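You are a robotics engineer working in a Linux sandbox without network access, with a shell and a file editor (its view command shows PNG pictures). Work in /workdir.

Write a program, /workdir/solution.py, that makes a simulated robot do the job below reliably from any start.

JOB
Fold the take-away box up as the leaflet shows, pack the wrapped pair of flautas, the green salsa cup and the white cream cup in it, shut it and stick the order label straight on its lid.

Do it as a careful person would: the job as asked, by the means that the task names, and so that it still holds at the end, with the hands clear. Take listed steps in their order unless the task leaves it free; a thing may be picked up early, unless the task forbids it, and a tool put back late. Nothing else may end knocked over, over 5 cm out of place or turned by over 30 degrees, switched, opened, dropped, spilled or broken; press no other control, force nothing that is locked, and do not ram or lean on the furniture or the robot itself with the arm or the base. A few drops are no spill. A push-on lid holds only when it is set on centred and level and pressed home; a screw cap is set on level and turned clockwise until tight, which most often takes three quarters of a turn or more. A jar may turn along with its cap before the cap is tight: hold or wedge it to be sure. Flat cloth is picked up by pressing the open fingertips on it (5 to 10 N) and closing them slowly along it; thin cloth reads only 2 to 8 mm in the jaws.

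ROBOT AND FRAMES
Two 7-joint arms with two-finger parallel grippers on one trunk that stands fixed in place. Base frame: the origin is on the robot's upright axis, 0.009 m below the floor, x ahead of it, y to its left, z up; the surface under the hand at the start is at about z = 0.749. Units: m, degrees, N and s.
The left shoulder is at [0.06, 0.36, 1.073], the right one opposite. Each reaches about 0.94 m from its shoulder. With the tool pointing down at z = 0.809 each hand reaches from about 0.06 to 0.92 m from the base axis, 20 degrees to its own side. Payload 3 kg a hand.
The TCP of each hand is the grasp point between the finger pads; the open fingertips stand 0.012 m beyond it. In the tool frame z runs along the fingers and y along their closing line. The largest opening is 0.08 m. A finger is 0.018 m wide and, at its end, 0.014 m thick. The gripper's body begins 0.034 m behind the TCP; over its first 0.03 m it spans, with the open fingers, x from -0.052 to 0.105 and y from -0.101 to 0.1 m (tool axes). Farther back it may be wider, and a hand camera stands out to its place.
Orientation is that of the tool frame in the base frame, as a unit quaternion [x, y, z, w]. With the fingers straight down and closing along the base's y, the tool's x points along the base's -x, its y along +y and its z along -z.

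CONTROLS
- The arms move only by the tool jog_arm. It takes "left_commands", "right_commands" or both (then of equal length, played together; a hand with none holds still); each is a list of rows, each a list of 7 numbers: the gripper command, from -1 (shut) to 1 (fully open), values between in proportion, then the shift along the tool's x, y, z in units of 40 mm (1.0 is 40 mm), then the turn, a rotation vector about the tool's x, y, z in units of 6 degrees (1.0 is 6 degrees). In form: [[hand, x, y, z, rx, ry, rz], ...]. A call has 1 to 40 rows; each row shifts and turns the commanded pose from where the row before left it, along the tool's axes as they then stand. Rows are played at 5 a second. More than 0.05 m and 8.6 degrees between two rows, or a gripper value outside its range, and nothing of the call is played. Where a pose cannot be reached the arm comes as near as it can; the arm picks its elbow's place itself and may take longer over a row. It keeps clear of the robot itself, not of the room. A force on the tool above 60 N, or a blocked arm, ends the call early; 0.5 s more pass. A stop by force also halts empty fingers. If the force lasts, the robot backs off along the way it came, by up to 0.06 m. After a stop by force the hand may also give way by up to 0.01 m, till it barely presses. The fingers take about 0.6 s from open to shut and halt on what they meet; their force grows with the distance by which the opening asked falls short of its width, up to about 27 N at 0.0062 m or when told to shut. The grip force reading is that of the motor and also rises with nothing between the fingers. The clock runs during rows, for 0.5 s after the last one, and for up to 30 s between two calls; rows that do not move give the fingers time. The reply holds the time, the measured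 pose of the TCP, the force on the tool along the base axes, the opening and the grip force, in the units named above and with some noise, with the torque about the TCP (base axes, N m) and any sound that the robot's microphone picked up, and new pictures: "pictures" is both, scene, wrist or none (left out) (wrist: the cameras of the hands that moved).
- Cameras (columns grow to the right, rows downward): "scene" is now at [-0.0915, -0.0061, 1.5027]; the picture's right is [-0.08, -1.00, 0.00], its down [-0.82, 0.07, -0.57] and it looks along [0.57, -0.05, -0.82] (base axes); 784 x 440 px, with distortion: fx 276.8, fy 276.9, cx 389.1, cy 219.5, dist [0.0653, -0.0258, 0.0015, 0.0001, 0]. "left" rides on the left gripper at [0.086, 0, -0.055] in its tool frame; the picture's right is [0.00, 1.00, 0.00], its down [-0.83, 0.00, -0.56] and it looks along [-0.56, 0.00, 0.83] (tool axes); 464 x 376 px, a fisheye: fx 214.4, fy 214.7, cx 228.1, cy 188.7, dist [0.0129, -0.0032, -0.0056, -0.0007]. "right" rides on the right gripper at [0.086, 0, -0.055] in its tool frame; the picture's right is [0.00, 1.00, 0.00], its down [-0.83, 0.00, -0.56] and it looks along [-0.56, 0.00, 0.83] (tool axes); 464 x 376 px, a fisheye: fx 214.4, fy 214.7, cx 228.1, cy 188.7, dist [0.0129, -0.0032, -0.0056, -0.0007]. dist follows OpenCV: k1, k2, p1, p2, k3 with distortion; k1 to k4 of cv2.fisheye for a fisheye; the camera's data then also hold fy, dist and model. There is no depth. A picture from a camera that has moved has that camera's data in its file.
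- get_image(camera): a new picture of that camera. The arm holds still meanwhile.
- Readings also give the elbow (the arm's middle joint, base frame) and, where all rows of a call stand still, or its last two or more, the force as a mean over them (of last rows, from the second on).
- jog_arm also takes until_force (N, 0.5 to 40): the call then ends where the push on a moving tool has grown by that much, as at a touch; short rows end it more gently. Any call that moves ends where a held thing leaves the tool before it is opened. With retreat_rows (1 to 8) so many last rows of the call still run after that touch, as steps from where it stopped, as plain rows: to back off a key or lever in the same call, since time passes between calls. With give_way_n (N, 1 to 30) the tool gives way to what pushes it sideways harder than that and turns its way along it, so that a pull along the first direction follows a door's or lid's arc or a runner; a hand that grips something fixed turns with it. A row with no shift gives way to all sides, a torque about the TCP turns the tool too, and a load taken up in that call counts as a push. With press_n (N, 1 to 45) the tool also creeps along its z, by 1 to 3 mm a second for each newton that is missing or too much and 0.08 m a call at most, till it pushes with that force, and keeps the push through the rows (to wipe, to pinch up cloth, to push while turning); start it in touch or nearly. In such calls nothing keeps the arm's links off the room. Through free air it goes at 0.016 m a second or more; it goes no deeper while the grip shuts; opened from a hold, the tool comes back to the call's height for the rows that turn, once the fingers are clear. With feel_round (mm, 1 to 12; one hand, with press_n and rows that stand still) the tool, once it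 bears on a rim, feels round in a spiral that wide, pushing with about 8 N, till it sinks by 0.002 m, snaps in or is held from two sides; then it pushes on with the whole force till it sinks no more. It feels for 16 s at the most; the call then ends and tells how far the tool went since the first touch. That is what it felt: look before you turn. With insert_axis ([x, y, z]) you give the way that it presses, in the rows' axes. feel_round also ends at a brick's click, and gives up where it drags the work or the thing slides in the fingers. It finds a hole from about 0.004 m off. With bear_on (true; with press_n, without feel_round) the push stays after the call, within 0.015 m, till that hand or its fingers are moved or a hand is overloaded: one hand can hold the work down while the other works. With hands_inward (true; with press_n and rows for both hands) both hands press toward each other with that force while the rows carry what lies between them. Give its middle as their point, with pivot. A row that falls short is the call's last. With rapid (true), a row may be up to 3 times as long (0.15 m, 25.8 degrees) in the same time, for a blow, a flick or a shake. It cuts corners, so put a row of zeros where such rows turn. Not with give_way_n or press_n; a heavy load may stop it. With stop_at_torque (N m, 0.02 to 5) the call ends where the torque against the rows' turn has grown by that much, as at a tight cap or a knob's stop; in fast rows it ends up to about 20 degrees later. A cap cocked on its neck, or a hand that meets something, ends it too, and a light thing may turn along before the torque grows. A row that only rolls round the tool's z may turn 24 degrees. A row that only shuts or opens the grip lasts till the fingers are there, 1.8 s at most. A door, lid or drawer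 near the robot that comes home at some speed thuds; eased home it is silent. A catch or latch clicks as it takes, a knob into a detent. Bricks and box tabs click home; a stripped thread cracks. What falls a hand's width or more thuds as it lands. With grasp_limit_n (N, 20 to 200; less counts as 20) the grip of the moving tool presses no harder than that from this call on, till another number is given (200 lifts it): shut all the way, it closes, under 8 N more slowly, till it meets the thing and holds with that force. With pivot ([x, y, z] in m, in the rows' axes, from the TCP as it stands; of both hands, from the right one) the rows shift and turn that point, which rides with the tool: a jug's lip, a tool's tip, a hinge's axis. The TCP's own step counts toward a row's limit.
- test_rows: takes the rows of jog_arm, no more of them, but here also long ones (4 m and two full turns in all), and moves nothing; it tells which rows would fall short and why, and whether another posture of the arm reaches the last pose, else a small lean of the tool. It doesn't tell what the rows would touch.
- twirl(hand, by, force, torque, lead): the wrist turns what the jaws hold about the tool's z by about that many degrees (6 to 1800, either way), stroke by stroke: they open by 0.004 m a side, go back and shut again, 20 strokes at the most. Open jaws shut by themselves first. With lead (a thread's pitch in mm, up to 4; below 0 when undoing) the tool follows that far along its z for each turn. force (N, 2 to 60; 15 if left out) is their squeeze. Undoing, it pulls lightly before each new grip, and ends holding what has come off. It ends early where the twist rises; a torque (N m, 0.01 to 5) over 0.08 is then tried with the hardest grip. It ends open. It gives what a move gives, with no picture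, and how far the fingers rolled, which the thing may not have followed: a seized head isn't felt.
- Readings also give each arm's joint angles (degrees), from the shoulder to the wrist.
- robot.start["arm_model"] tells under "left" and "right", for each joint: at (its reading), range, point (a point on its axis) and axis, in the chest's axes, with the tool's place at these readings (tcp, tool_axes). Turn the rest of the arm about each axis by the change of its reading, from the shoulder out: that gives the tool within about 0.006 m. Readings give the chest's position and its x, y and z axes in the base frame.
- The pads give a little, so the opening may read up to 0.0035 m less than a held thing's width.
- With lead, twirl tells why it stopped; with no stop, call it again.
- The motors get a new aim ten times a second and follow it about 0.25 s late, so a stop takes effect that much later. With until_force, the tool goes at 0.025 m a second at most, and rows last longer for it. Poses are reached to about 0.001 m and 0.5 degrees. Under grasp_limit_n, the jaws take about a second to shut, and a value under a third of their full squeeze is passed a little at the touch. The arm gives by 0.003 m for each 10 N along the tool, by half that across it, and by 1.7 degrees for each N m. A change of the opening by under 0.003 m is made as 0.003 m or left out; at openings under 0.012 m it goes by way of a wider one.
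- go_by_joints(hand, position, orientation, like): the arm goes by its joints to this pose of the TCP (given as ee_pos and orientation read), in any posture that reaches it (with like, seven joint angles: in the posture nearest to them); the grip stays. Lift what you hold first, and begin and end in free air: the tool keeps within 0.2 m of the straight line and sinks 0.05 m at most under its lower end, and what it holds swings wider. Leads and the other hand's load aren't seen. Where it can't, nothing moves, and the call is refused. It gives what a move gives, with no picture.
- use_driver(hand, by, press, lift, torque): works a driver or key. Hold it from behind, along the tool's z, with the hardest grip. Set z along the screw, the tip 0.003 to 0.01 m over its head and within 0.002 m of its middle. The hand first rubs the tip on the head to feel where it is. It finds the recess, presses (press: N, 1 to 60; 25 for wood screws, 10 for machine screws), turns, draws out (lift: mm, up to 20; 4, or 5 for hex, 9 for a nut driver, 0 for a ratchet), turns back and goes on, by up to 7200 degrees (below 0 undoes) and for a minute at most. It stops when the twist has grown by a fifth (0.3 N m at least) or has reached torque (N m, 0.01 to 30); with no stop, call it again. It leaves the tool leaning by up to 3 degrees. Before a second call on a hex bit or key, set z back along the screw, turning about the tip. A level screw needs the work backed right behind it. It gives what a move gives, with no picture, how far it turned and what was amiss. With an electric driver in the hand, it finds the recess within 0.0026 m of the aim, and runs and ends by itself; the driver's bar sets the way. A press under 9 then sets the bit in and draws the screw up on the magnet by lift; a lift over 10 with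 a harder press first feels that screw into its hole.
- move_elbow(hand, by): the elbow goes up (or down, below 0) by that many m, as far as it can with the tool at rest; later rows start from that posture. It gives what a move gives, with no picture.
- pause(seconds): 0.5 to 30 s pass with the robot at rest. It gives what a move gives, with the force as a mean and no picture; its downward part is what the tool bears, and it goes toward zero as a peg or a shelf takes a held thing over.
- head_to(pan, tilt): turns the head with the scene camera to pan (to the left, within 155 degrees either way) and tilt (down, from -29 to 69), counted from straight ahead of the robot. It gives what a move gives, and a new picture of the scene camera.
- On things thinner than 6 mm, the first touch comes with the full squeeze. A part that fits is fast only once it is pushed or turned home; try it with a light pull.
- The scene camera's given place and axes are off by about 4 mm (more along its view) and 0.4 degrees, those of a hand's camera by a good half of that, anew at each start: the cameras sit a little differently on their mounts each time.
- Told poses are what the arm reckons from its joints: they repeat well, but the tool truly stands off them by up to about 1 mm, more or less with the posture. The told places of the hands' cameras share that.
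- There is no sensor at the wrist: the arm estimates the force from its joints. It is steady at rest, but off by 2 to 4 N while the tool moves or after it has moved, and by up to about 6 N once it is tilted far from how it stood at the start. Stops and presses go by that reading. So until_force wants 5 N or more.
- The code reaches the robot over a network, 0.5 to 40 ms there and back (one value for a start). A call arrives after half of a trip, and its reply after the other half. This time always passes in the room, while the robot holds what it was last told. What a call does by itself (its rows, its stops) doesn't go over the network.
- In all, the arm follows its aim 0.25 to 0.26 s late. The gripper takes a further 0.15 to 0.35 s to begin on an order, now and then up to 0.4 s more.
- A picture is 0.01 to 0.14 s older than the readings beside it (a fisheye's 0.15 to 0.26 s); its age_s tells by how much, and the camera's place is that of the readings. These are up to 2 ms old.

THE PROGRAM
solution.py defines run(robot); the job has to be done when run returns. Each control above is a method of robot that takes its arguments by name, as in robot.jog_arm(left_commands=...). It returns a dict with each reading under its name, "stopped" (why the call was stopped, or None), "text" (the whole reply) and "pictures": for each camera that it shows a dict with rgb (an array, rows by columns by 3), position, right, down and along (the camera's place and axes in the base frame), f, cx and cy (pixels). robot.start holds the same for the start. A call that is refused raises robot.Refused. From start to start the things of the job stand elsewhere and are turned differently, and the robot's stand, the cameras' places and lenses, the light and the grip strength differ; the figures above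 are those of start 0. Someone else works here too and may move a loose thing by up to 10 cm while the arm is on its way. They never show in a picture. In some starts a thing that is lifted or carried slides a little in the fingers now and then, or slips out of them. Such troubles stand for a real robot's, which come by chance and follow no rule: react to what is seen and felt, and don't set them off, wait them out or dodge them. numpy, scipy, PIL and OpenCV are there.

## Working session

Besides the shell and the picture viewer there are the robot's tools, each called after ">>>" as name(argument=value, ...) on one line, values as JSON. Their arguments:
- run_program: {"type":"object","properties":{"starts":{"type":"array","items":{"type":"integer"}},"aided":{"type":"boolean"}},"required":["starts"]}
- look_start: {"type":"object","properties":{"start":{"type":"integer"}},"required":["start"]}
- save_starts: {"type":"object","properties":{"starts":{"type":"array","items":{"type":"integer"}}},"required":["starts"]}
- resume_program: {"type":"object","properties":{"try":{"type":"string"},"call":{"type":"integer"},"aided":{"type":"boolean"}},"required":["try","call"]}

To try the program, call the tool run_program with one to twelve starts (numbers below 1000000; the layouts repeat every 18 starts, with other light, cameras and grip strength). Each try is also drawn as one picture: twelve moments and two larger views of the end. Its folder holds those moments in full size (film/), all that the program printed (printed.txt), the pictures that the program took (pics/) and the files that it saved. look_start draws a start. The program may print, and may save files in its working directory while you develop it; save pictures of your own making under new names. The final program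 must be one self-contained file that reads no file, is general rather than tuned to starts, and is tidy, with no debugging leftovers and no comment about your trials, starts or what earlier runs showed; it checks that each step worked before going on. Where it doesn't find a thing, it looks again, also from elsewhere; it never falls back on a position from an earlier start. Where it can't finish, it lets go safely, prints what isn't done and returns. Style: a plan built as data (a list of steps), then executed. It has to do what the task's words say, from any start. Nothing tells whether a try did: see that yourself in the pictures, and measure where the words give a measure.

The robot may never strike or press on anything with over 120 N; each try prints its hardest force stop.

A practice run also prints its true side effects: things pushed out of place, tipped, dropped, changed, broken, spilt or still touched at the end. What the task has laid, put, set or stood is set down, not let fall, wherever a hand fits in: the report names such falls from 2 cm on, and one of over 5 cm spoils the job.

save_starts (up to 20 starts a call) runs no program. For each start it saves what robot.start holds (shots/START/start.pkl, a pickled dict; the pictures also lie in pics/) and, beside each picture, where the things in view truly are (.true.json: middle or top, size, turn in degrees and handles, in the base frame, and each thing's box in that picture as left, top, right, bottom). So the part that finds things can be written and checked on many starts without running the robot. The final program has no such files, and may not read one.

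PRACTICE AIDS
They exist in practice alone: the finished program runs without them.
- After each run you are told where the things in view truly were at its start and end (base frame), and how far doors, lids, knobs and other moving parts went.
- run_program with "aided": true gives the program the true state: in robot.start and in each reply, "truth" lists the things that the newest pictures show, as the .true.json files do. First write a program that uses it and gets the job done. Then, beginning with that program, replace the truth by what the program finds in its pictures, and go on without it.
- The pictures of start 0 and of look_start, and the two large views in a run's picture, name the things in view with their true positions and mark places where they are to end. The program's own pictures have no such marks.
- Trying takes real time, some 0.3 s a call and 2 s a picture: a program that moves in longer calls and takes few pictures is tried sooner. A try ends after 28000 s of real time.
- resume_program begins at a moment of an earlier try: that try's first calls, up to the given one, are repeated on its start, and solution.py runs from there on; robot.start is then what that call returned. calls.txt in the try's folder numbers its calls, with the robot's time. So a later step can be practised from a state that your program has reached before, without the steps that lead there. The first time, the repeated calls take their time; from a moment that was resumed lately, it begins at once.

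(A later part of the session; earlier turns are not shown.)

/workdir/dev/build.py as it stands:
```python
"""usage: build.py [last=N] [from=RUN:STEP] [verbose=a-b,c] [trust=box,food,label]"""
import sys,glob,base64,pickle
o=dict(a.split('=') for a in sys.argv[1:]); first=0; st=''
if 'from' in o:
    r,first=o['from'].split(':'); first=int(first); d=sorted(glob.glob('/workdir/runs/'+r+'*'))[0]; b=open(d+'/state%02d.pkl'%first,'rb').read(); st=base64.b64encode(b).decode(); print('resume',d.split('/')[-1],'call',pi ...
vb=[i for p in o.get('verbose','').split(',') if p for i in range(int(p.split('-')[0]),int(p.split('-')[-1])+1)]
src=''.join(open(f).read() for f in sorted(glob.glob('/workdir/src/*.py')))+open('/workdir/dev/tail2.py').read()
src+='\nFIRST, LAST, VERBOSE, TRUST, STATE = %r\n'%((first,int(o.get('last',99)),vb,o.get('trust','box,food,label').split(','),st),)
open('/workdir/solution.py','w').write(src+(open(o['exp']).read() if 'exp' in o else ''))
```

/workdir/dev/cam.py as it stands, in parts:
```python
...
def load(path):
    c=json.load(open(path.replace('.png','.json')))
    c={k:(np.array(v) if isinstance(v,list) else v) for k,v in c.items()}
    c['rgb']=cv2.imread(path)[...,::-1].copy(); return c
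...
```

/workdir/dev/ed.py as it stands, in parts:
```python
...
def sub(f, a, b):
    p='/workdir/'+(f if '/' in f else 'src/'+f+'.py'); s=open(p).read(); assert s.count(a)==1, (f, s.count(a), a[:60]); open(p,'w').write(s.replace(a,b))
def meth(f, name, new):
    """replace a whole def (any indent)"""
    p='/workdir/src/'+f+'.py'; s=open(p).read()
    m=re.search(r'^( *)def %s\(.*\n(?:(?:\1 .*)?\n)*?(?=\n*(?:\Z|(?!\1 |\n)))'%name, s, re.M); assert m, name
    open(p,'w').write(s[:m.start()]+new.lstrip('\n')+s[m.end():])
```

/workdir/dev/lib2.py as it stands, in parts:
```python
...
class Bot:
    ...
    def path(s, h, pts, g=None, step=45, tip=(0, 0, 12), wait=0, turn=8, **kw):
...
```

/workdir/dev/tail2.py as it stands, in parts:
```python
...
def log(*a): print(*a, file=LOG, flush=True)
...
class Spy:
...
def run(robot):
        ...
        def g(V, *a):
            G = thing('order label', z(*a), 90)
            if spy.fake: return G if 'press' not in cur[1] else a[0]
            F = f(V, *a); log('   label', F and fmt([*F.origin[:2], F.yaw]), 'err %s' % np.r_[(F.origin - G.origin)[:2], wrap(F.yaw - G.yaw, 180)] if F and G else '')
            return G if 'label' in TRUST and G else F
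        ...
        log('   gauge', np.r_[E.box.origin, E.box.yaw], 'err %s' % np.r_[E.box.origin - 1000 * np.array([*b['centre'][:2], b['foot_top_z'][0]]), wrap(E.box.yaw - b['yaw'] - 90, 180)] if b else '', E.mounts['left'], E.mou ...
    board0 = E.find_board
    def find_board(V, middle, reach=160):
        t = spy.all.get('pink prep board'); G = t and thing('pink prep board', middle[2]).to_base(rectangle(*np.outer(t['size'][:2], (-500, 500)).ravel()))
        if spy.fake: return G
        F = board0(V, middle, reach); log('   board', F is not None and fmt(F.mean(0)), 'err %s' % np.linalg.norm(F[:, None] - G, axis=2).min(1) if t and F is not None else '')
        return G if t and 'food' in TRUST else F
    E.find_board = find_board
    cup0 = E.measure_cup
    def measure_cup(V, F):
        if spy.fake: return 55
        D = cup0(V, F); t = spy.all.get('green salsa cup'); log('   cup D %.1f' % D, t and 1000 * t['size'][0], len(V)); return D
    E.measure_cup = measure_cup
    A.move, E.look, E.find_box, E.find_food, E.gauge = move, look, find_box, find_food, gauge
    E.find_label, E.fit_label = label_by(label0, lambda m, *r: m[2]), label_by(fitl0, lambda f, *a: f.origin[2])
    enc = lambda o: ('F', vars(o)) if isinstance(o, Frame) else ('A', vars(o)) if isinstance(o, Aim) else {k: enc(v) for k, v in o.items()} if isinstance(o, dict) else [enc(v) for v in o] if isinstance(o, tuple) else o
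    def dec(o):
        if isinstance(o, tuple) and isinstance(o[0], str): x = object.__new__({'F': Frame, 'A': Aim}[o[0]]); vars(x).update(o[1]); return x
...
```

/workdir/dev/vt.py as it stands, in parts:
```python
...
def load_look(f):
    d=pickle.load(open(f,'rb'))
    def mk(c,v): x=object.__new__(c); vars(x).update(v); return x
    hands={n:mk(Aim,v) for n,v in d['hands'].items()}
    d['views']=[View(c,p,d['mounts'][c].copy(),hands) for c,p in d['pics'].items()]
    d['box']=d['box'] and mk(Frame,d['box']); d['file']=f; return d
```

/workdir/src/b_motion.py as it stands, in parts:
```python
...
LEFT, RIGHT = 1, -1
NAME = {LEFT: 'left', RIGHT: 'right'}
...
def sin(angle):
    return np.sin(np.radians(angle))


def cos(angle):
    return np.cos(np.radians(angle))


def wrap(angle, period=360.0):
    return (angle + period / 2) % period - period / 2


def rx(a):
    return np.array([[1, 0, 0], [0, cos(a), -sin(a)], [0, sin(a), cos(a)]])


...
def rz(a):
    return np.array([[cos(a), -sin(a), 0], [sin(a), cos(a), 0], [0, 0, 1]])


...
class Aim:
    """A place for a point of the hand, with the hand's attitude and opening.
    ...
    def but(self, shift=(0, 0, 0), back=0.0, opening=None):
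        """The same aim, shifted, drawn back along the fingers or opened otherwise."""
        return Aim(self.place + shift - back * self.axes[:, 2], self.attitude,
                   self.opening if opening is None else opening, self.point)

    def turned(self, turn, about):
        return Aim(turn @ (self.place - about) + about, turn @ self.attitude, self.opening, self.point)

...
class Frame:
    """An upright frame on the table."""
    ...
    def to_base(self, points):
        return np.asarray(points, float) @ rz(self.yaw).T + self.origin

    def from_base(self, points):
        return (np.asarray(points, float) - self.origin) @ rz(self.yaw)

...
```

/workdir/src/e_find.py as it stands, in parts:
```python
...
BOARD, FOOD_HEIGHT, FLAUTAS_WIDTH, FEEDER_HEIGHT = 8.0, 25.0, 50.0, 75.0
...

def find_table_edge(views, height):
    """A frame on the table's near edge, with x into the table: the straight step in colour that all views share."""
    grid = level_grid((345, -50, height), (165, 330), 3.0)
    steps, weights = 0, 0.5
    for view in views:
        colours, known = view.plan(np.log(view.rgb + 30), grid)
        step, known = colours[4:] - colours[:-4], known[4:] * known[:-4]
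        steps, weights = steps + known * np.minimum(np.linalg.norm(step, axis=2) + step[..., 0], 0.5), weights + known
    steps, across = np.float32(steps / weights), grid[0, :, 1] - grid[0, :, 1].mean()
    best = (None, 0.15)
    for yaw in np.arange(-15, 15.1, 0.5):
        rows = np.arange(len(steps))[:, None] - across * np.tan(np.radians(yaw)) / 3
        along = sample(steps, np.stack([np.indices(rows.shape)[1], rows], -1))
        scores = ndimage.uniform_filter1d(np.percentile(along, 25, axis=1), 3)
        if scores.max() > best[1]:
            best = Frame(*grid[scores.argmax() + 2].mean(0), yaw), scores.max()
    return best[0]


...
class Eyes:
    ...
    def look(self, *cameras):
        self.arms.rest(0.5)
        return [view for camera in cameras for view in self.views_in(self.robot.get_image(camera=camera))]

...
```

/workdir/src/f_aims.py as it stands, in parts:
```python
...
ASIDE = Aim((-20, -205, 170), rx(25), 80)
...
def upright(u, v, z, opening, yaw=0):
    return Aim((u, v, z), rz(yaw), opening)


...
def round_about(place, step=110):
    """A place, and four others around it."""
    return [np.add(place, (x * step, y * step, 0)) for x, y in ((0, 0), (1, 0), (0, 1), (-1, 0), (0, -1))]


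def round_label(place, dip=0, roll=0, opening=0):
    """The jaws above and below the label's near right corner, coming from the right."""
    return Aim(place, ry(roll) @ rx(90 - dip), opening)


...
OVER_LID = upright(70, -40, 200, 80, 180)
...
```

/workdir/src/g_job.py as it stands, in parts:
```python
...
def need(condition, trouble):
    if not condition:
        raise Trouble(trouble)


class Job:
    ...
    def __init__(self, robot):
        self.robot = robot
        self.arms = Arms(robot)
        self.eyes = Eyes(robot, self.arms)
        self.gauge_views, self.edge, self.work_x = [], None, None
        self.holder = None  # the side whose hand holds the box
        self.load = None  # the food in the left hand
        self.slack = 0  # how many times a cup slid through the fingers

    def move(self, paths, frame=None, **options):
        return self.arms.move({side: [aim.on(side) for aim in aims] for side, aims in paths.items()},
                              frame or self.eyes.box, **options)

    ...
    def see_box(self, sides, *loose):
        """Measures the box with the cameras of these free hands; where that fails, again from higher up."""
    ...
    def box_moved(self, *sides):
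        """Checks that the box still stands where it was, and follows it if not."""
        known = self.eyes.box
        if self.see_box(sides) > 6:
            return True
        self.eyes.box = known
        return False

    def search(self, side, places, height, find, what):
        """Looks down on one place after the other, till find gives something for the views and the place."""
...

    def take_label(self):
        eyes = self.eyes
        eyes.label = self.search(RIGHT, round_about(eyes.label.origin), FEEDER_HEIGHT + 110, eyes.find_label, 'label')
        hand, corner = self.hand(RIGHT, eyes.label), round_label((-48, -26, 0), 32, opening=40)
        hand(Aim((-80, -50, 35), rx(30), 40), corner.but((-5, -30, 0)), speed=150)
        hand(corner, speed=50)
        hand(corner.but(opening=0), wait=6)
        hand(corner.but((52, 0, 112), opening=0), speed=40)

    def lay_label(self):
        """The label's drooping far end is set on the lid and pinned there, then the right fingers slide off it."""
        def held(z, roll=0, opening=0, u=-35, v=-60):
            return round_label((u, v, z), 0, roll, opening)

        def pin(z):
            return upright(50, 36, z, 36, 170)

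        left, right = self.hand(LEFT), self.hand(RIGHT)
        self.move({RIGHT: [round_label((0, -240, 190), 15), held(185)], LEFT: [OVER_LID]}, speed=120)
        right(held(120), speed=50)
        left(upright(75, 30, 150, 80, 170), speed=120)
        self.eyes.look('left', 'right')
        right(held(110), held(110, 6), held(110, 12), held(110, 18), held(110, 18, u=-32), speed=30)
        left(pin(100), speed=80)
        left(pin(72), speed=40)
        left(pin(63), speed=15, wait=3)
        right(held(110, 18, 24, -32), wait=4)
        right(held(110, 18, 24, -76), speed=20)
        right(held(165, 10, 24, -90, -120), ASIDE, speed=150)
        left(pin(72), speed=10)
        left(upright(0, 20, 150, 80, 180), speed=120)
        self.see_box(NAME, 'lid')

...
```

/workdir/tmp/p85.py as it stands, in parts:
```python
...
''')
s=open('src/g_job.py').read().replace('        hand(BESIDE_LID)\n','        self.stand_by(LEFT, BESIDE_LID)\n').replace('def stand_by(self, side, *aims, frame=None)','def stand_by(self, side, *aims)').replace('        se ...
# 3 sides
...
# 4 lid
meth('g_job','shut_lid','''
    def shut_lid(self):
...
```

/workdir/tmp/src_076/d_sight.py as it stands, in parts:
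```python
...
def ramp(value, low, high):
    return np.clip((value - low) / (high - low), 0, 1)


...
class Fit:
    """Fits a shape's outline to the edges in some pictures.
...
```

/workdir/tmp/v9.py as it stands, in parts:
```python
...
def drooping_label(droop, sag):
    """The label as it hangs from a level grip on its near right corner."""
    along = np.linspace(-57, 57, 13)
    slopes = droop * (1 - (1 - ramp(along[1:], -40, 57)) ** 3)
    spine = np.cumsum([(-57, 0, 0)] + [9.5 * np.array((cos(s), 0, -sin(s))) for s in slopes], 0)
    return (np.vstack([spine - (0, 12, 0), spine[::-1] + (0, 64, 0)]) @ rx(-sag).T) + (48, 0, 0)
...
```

View /workdir/tmp/m.png

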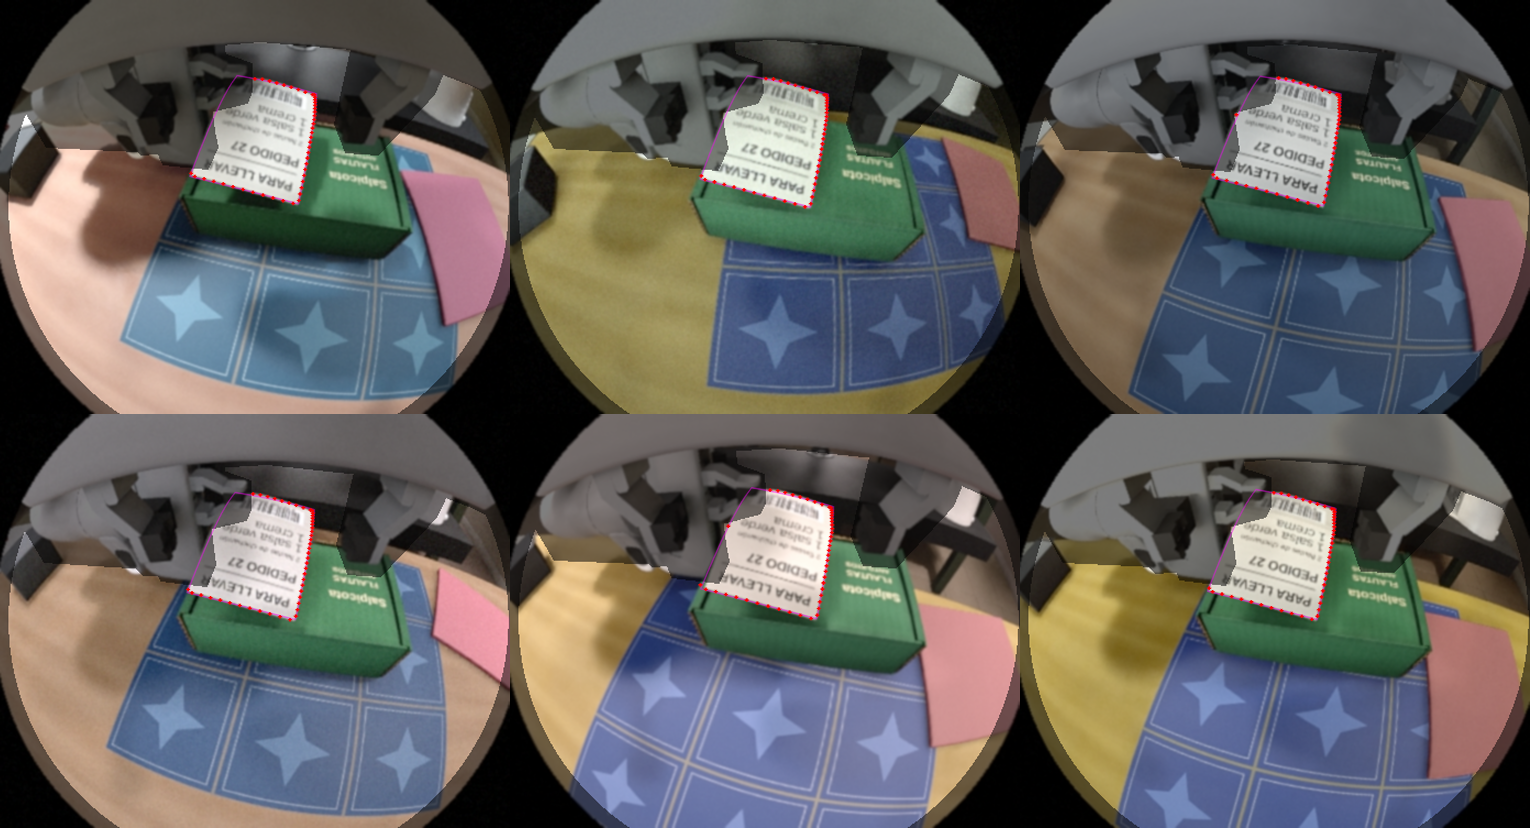

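```bash
cd /workdir && cat > tmp/v10.py <<'EOF'
exec(open('/workdir/tmp/v9.py').read().split('ims=[]')[0])
import os
for f in sorted(glob.glob('runs/08[57]*/look0[34]*.pkl')):
    d=pickle.load(open(f,'rb'))
    if 'lay' in d['step'][1] and d['hands']['right']['opening']<5 and '085_start1/' not in f:
        d=load_look(f); box=d['box']
        tips=np.array(d['hands']['right']['place'])
        def shape(v): return [Frame(*v[:2], tips[2], v[2]).to_base(drooping_label(*v[3:]))]
        V=[v for v in d['views'] if v.camera=='left']
        fit=Fit(V,shape,[*tips[:2],box.yaw,17,7],[8,8,6,6,3],'pale',reaches=(24,14,8,4,3))
        last=pickle.load(open(sorted(glob.glob(os.path.dirname(f)+'/look*.pkl'))[-1],'rb'))
        t=last['T']['order label']; b=last['T']['take-away box']; B=Frame(*1000*np.array(b['centre']),box.yaw+wrap(b['yaw']+90-box.yaw,180))
        print(f[5:16],np.r_[box.from_base([*fit.values[:2],0])[:2]-box.from_base(tips)[:2],fit.values[2]-box.yaw,fit.values[3:]],'%.2f'%fit.share,'final',B.from_base(1000*np.array(t['centre']))[:2],'%.1f'%wrap(t['yaw']+90-B.yaw,180),'box moved',box.from_base(B.origin)[:2],'%.1f'%(B.yaw-box.yaw))
EOF
python tmp/v10.py
```

```text
085_start0/ [-1.6  0.1 -2.2 16.8  8.9] 1.00 final [  7. -35.] -1.0 box moved [ 0.4 -1.1] -0.3
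085_start3/ [-0.8  0.5 -2.1 17.5  8.7] 1.00 final [  7. -37.] -1.0 box moved [-0.1  0.8] 0.1
085_start4/ [-1.7  0.4 -3.1 16.7  8. ] 1.00 final [  7. -34.] -1.0 box moved [ 3.  -2.2] 0.3
085_start6/ [-3.6 -1.6 -2.5 17.5  7.8] 1.00 final [  3.7 -37.9] 0.0 box moved [ 3.2 -2. ] -0.5
085_start7/ [ 0.1  2.4 -2.4 16.5  8.4] 0.98 final [  8.6 -32.9] -1.0 box moved [ 1.  -2.2] 0.1
087_start1/ [-2.7 -0.  -2.  17.2  9. ] 1.00 final [  4. -36.] -1.0 box moved [0.9 0.8] -0.2
087_start10 [-3.4  0.4 -2.6 16.8  8. ] 1.00 final [  3. -37.] -3.0 box moved [0.9 0.8] 0.8
087_start11 [-2.   0.9 -1.9 16.2  8.6] 1.00 final [  4. -34.] -1.0 box moved [ 0.4 -0.9] -0.0
087_start12 [-1.7  0.1 -2.4 17.1  7.8] 1.00 final [  5.4 -35.1] -1.0 box moved [ 4.1 -0.8] 0.9
087_start13 [-2.2 -0.2 -1.8 17.4  8.5] 1.00 final [  5. -35.] -1.0 box moved [ 2.1 -0.1] 0.4
087_start14 [-3.2  1.  -2.8 15.5  9. ] 1.00 final [  5.6 -34.9] -1.0 box moved [ 2.1 -0.7] 0.0
087_start9/ [-2.2  3.3 -2.7 16.2  8. ] 1.00 final [  6. -34.] -1.0 box moved [ 0.5 -0.4] 0.2
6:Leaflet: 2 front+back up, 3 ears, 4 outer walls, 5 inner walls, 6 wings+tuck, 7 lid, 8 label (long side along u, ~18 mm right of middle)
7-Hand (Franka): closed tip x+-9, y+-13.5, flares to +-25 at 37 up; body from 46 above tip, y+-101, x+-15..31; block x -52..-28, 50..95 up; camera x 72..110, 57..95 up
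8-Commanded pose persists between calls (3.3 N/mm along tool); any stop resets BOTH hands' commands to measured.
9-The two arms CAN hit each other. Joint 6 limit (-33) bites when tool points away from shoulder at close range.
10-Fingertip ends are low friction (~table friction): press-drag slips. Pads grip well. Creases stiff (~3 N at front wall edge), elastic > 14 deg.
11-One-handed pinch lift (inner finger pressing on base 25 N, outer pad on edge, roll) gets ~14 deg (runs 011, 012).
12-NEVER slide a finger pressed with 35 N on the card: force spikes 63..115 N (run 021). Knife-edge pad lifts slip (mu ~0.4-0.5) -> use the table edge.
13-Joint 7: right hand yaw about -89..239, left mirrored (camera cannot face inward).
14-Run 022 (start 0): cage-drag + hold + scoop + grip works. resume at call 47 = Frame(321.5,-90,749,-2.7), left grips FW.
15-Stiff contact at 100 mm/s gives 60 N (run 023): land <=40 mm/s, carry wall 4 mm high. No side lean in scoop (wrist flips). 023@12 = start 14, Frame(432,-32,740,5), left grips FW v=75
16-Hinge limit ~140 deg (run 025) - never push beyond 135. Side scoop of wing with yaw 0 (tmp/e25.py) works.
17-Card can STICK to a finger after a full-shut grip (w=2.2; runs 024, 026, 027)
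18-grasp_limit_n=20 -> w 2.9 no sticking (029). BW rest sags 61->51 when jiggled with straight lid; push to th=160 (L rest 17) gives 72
--
```

```bash
cd /workdir && cat > tmp/ed1.py <<'EOF'
exec(open('dev/ed.py').read())
sub('src/e_find.py', '''def find_table_edge(''', '''def hanging_label(droop, sag):
    """The label's outline from a level grip on its near right corner: it droops along and sags across."""
    slopes = droop * (1 - (1 - ramp(np.arange(12), 0.8, 11)) ** 3)
    spine = np.cumsum([(-9, 0, 0)] + [9.5 * np.array((cos(slope), 0, -sin(slope))) for slope in slopes], 0)
    return np.vstack([spine - (0, 12, 0), spine[::-1] + (0, 64, 0)]) @ rx(-sag).T


def find_table_edge(''')
open('src/e_find.py','a').write('''
    def find_held_label(self, views, grip):
        """The frame in which the label hangs; it is that of the grip if the label has not slid."""
        fits = [Fit(views, lambda values: [Frame(*values[:2], grip.origin[2], values[2]).to_base(hanging_label(*values[3:]))],
                    [*grip.origin[:2], grip.yaw + turn, 17, 8], [8, 8, 6, 6, 3], 'pale', (24, 14, 8, 4, 3))
                for turn in (0, -12, 12)]
        fit = max(fits, key=lambda fit: round(fit.share, 1))
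        return Frame(*fit.values[:2], grip.origin[2], fit.values[2]) if fit.share > 0.6 else None
''')
meth('src/g_job.py','take_label','''    def take_label(self):
        """Peels the label off its feeder, holds it over the lid and sees how it hangs in the fingers."""
        eyes, shown = self.eyes, round_label((-35, -60, 120))
        eyes.label = self.search(RIGHT, round_about(eyes.label.origin), FEEDER_HEIGHT + 110, eyes.find_label, 'label')
        hand, corner = self.hand(RIGHT, eyes.label), round_label((-48, -26, 0), 32, opening=40)
        hand(Aim((-80, -50, 35), rx(30), 40), corner.but((-5, -30, 0)), speed=150)
        hand(corner, speed=50)
        hand(corner.but(opening=0), wait=6)
        hand(corner.but((52, 0, 112), opening=0), speed=40)
        self.box_moved(LEFT)
        self.move({RIGHT: [round_label((0, -240, 190), 15), shown.but((0, 0, 65))], LEFT: [OVER_LID]}, speed=120)
        self.hand(RIGHT)(shown, speed=50)
        self.hand(LEFT)(upright(75, 30, 150, 80, 170), speed=120)
        grip = Frame(*eyes.box.to_base(shown.place), eyes.box.yaw)
        hang = eyes.find_held_label(eyes.look('left'), grip)
        need(hang, 'the label is not in the fingers')
        self.label_slip = grip.from_base(hang.origin)[0], hang.yaw - grip.yaw
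''')
meth('src/g_job.py','lay_label','''    def lay_label(self):
        """The label's drooping far end is set on the lid and pinned there, then the right fingers slide off it."""
        def held(u, roll, opening=0):
            return round_label((u - ahead, -59.5 - abs(turn), 110), 0, roll, opening).turned(rz(turn), (-41, -60, 0))

        def pin(z):
            return upright(47, 36, z, 36, 170)

        left, right = self.hand(LEFT), self.hand(RIGHT)
        ahead, askew = self.label_slip
        turn = -askew - 1.4  # the sagging label turns to the left as it lies down
        right(held(-41, 0), held(-41, 6), held(-41, 12), held(-41, 18), held(-38, 18), speed=30)
        left(pin(100), speed=80)
        left(pin(72), speed=40)
        left(pin(63), speed=15, wait=3)
        right(held(-38, 18, 24), wait=4)
        right(held(-82, 18, 24), speed=20)
        right(held(-95, 10, 24).but((0, -60, 55)), ASIDE, speed=150)
        left(pin(72), speed=10)
        left(upright(0, 20, 150, 80, 180), speed=120)
        self.see_box(NAME, 'lid')
''')
sub('src/g_job.py',"""        self.slack = 0  # how many times a cup slid through the fingers
""","""        self.slack = 0  # how many times a cup slid through the fingers
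        self.label_slip = 0, 0  # how far the held label lies ahead and is turned
""")
sub('dev/tail2.py',"    cup0 = E.measure_cup\n","""    held0 = E.find_held_label
    def find_held_label(V, g):
        if spy.fake: return g
        F = held0(V, g); log('   held', F and np.r_[g.from_base(F.origin)[:2], F.yaw - g.yaw]); return F
    E.find_held_label = find_held_label
    cup0 = E.measure_cup
""")
EOF
cat dev/ed.py; python tmp/ed1.py && python dev/build.py trust= && sh dev/dryall.sh 8 5 2 15 16 17
```

```text
import re
def sub(f, a, b):
    p='/workdir/'+(f if '/' in f else 'src/'+f+'.py'); s=open(p).read(); assert s.count(a)==1, (f, s.count(a), a[:60]); open(p,'w').write(s.replace(a,b))
def meth(f, name, new):
    """replace a whole def (any indent)"""
    p='/workdir/src/'+f+'.py'; s=open(p).read()
    m=re.search(r'^( *)def %s\(.*\n(?:(?:\1 .*)?\n)*?(?=\n*(?:\Z|(?!\1 |\n)))'%name, s, re.M); assert m, name
    open(p,'w').write(s[:m.start()]+new.lstrip('\n')+s[m.end():])Traceback (most recent call last):
  File "/workdir/tmp/ed1.py", line 19, in <module>
    meth('src/g_job.py','take_label','''    def take_label(self):
    ~~~~^^^^^^^^^^^^^^^^^^^^^^^^^^^^^^^^^^^^^^^^^^^^^^^^^^^^^^^^^
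            """Peels the label off its feeder, holds it over the lid and sees how it hangs in the fingers."""
            ^^^^^^^^^^^^^^^^^^^^^^^^^^^^^^^^^^^^^^^^^^^^^^^^^^^^^^^^^^^^^^^^^^^^^^^^^^^^^^^^^^^^^^^^^^^^^^^^^
    ...<14 lines>...
            self.label_slip = grip.from_base(hang.origin)[0], hang.yaw - grip.yaw
            ^^^^^^^^^^^^^^^^^^^^^^^^^^^^^^^^^^^^^^^^^^^^^^^^^^^^^^^^^^^^^^^^^^^^^
    ''')
    ^^^^
  File "<string>", line 6, in meth
FileNotFoundError: [Errno 2] No such file or directory: '/workdir/src/src/g_job.py.py'
```

```bash
cd /workdir && python - <<'EOF'
s=open('tmp/ed1.py').read()
s="exec(open('dev/ed.py').read())\n"+s[s.index("meth('src/g_job.py','take_label'"):].replace("meth('src/g_job.py'","meth('g_job'")
exec(s)
EOF
grep -c 'def hanging_label\|def find_held_label' src/e_find.py; python dev/build.py trust= && sh dev/dryall.sh 8 5 2 15 16 17
```

```text
2
8 |  
5 | 5:joint3(r4) 7:feeder8(rw7) 
2 | 7:feeder-4(rw7) 35:table-8(rbody) 
15 | 35:table-8(rbody) 
16 |  
17 |  
```

```bash
cd /workdir && cat dev/dryall.sh; grep -n "table" dev/dry.py | head; ls tmp/dry* -d 2>/dev/null | head
```

```text
# per layout: worst warning of each kind per step
mkdir -p /workdir/tmp/d; cd /workdir
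for n in ${@:-$(seq 0 17)}; do echo $n; done | xargs -P2 -I{} sh -c 'mkdir -p tmp/d/{}; WD=/workdir/tmp/d/{} python dev/fake.py {} > tmp/d/{}.txt 2>&1'
python - $@ <<'P'
import re,sys
for n in sys.argv[1:] or range(18):
    w={};s=0;x=''
    for l in open(f'/workdir/tmp/d/{n}.txt'):
        if l.startswith('=='): s=int(l.split()[1]); what=l
        if 'TROUBLE' in l or 'Error' in l: x+=l
        for k,v,p in re.findall(r'(\w+):(-?\d+)\(([^)]*)\)',l):
            if k=='food' and 'pack' in what or k=='feeder' and 'take the label' in what and p[1]=='f': continue
            if (s,k) not in w or int(v)<w[s,k][0]: w[s,k]=(int(v),p)
    print(n,'|',' '.join('%d:%s%d(%s)'%(*k,*v) for k,v in w.items()),x)
Pgrep: dev/dry.py: No such file or directory
```

```bash
cd /workdir && grep -n "table" dev/fake.py | head -5; sed -n '/^== 34/,/^== 36/p' tmp/d/2.txt | cut -c1-150
```

```text
77:                if k[0]!='f' or k[1]=='o': upd('table',p[:,2].min()-r-s.z,h[0]+k)
90:        s.t+=.5; lim=dict(arms=13,table=-7,feeder=12,food=8,joint=4,platform=10)
== 34 take the label @259
 t488 R[536 -589 921] w80.0  
 t491 R[-53 -56 0] w40.0  
 t492 R[-48 -26 0] w40.0 feeder:6(rfB) 
 t494 R[-48 -26 0] w0.0 feeder:6(rfB) 
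 t498 R[4 -26 112] w0.0 feeder:1(rfB) 
 t502 R[-35 -60 185] w0.0 L[70 40 200] w80.0  
 t504 R[-35 -60 120] w0.0  
 t505 L[75 -30 150] w80.0  
== 35 lay the label @267
 t507 R[-38 -61 110] w0.0 table:-8(rbody) 
 t508 L[47 -36 100] w36.0 table:-7(rbody) 
 t509 L[47 -36 72] w36.0 table:-7(rbody) 
 t511 L[47 -36 63] w36.0 table:-7(rbody) 
 t513 R[-38 -61 110] w24.0 table:-7(rbody) 
 t516 R[-82 -60 110] w24.0 table:-7(rbody) 
 t518 R[-20 -205 170] w80.0  
 t520 L[47 -36 72] w36.0  
 t521 L[0 -20 150] w80.0  
== 36 press the label @276
```

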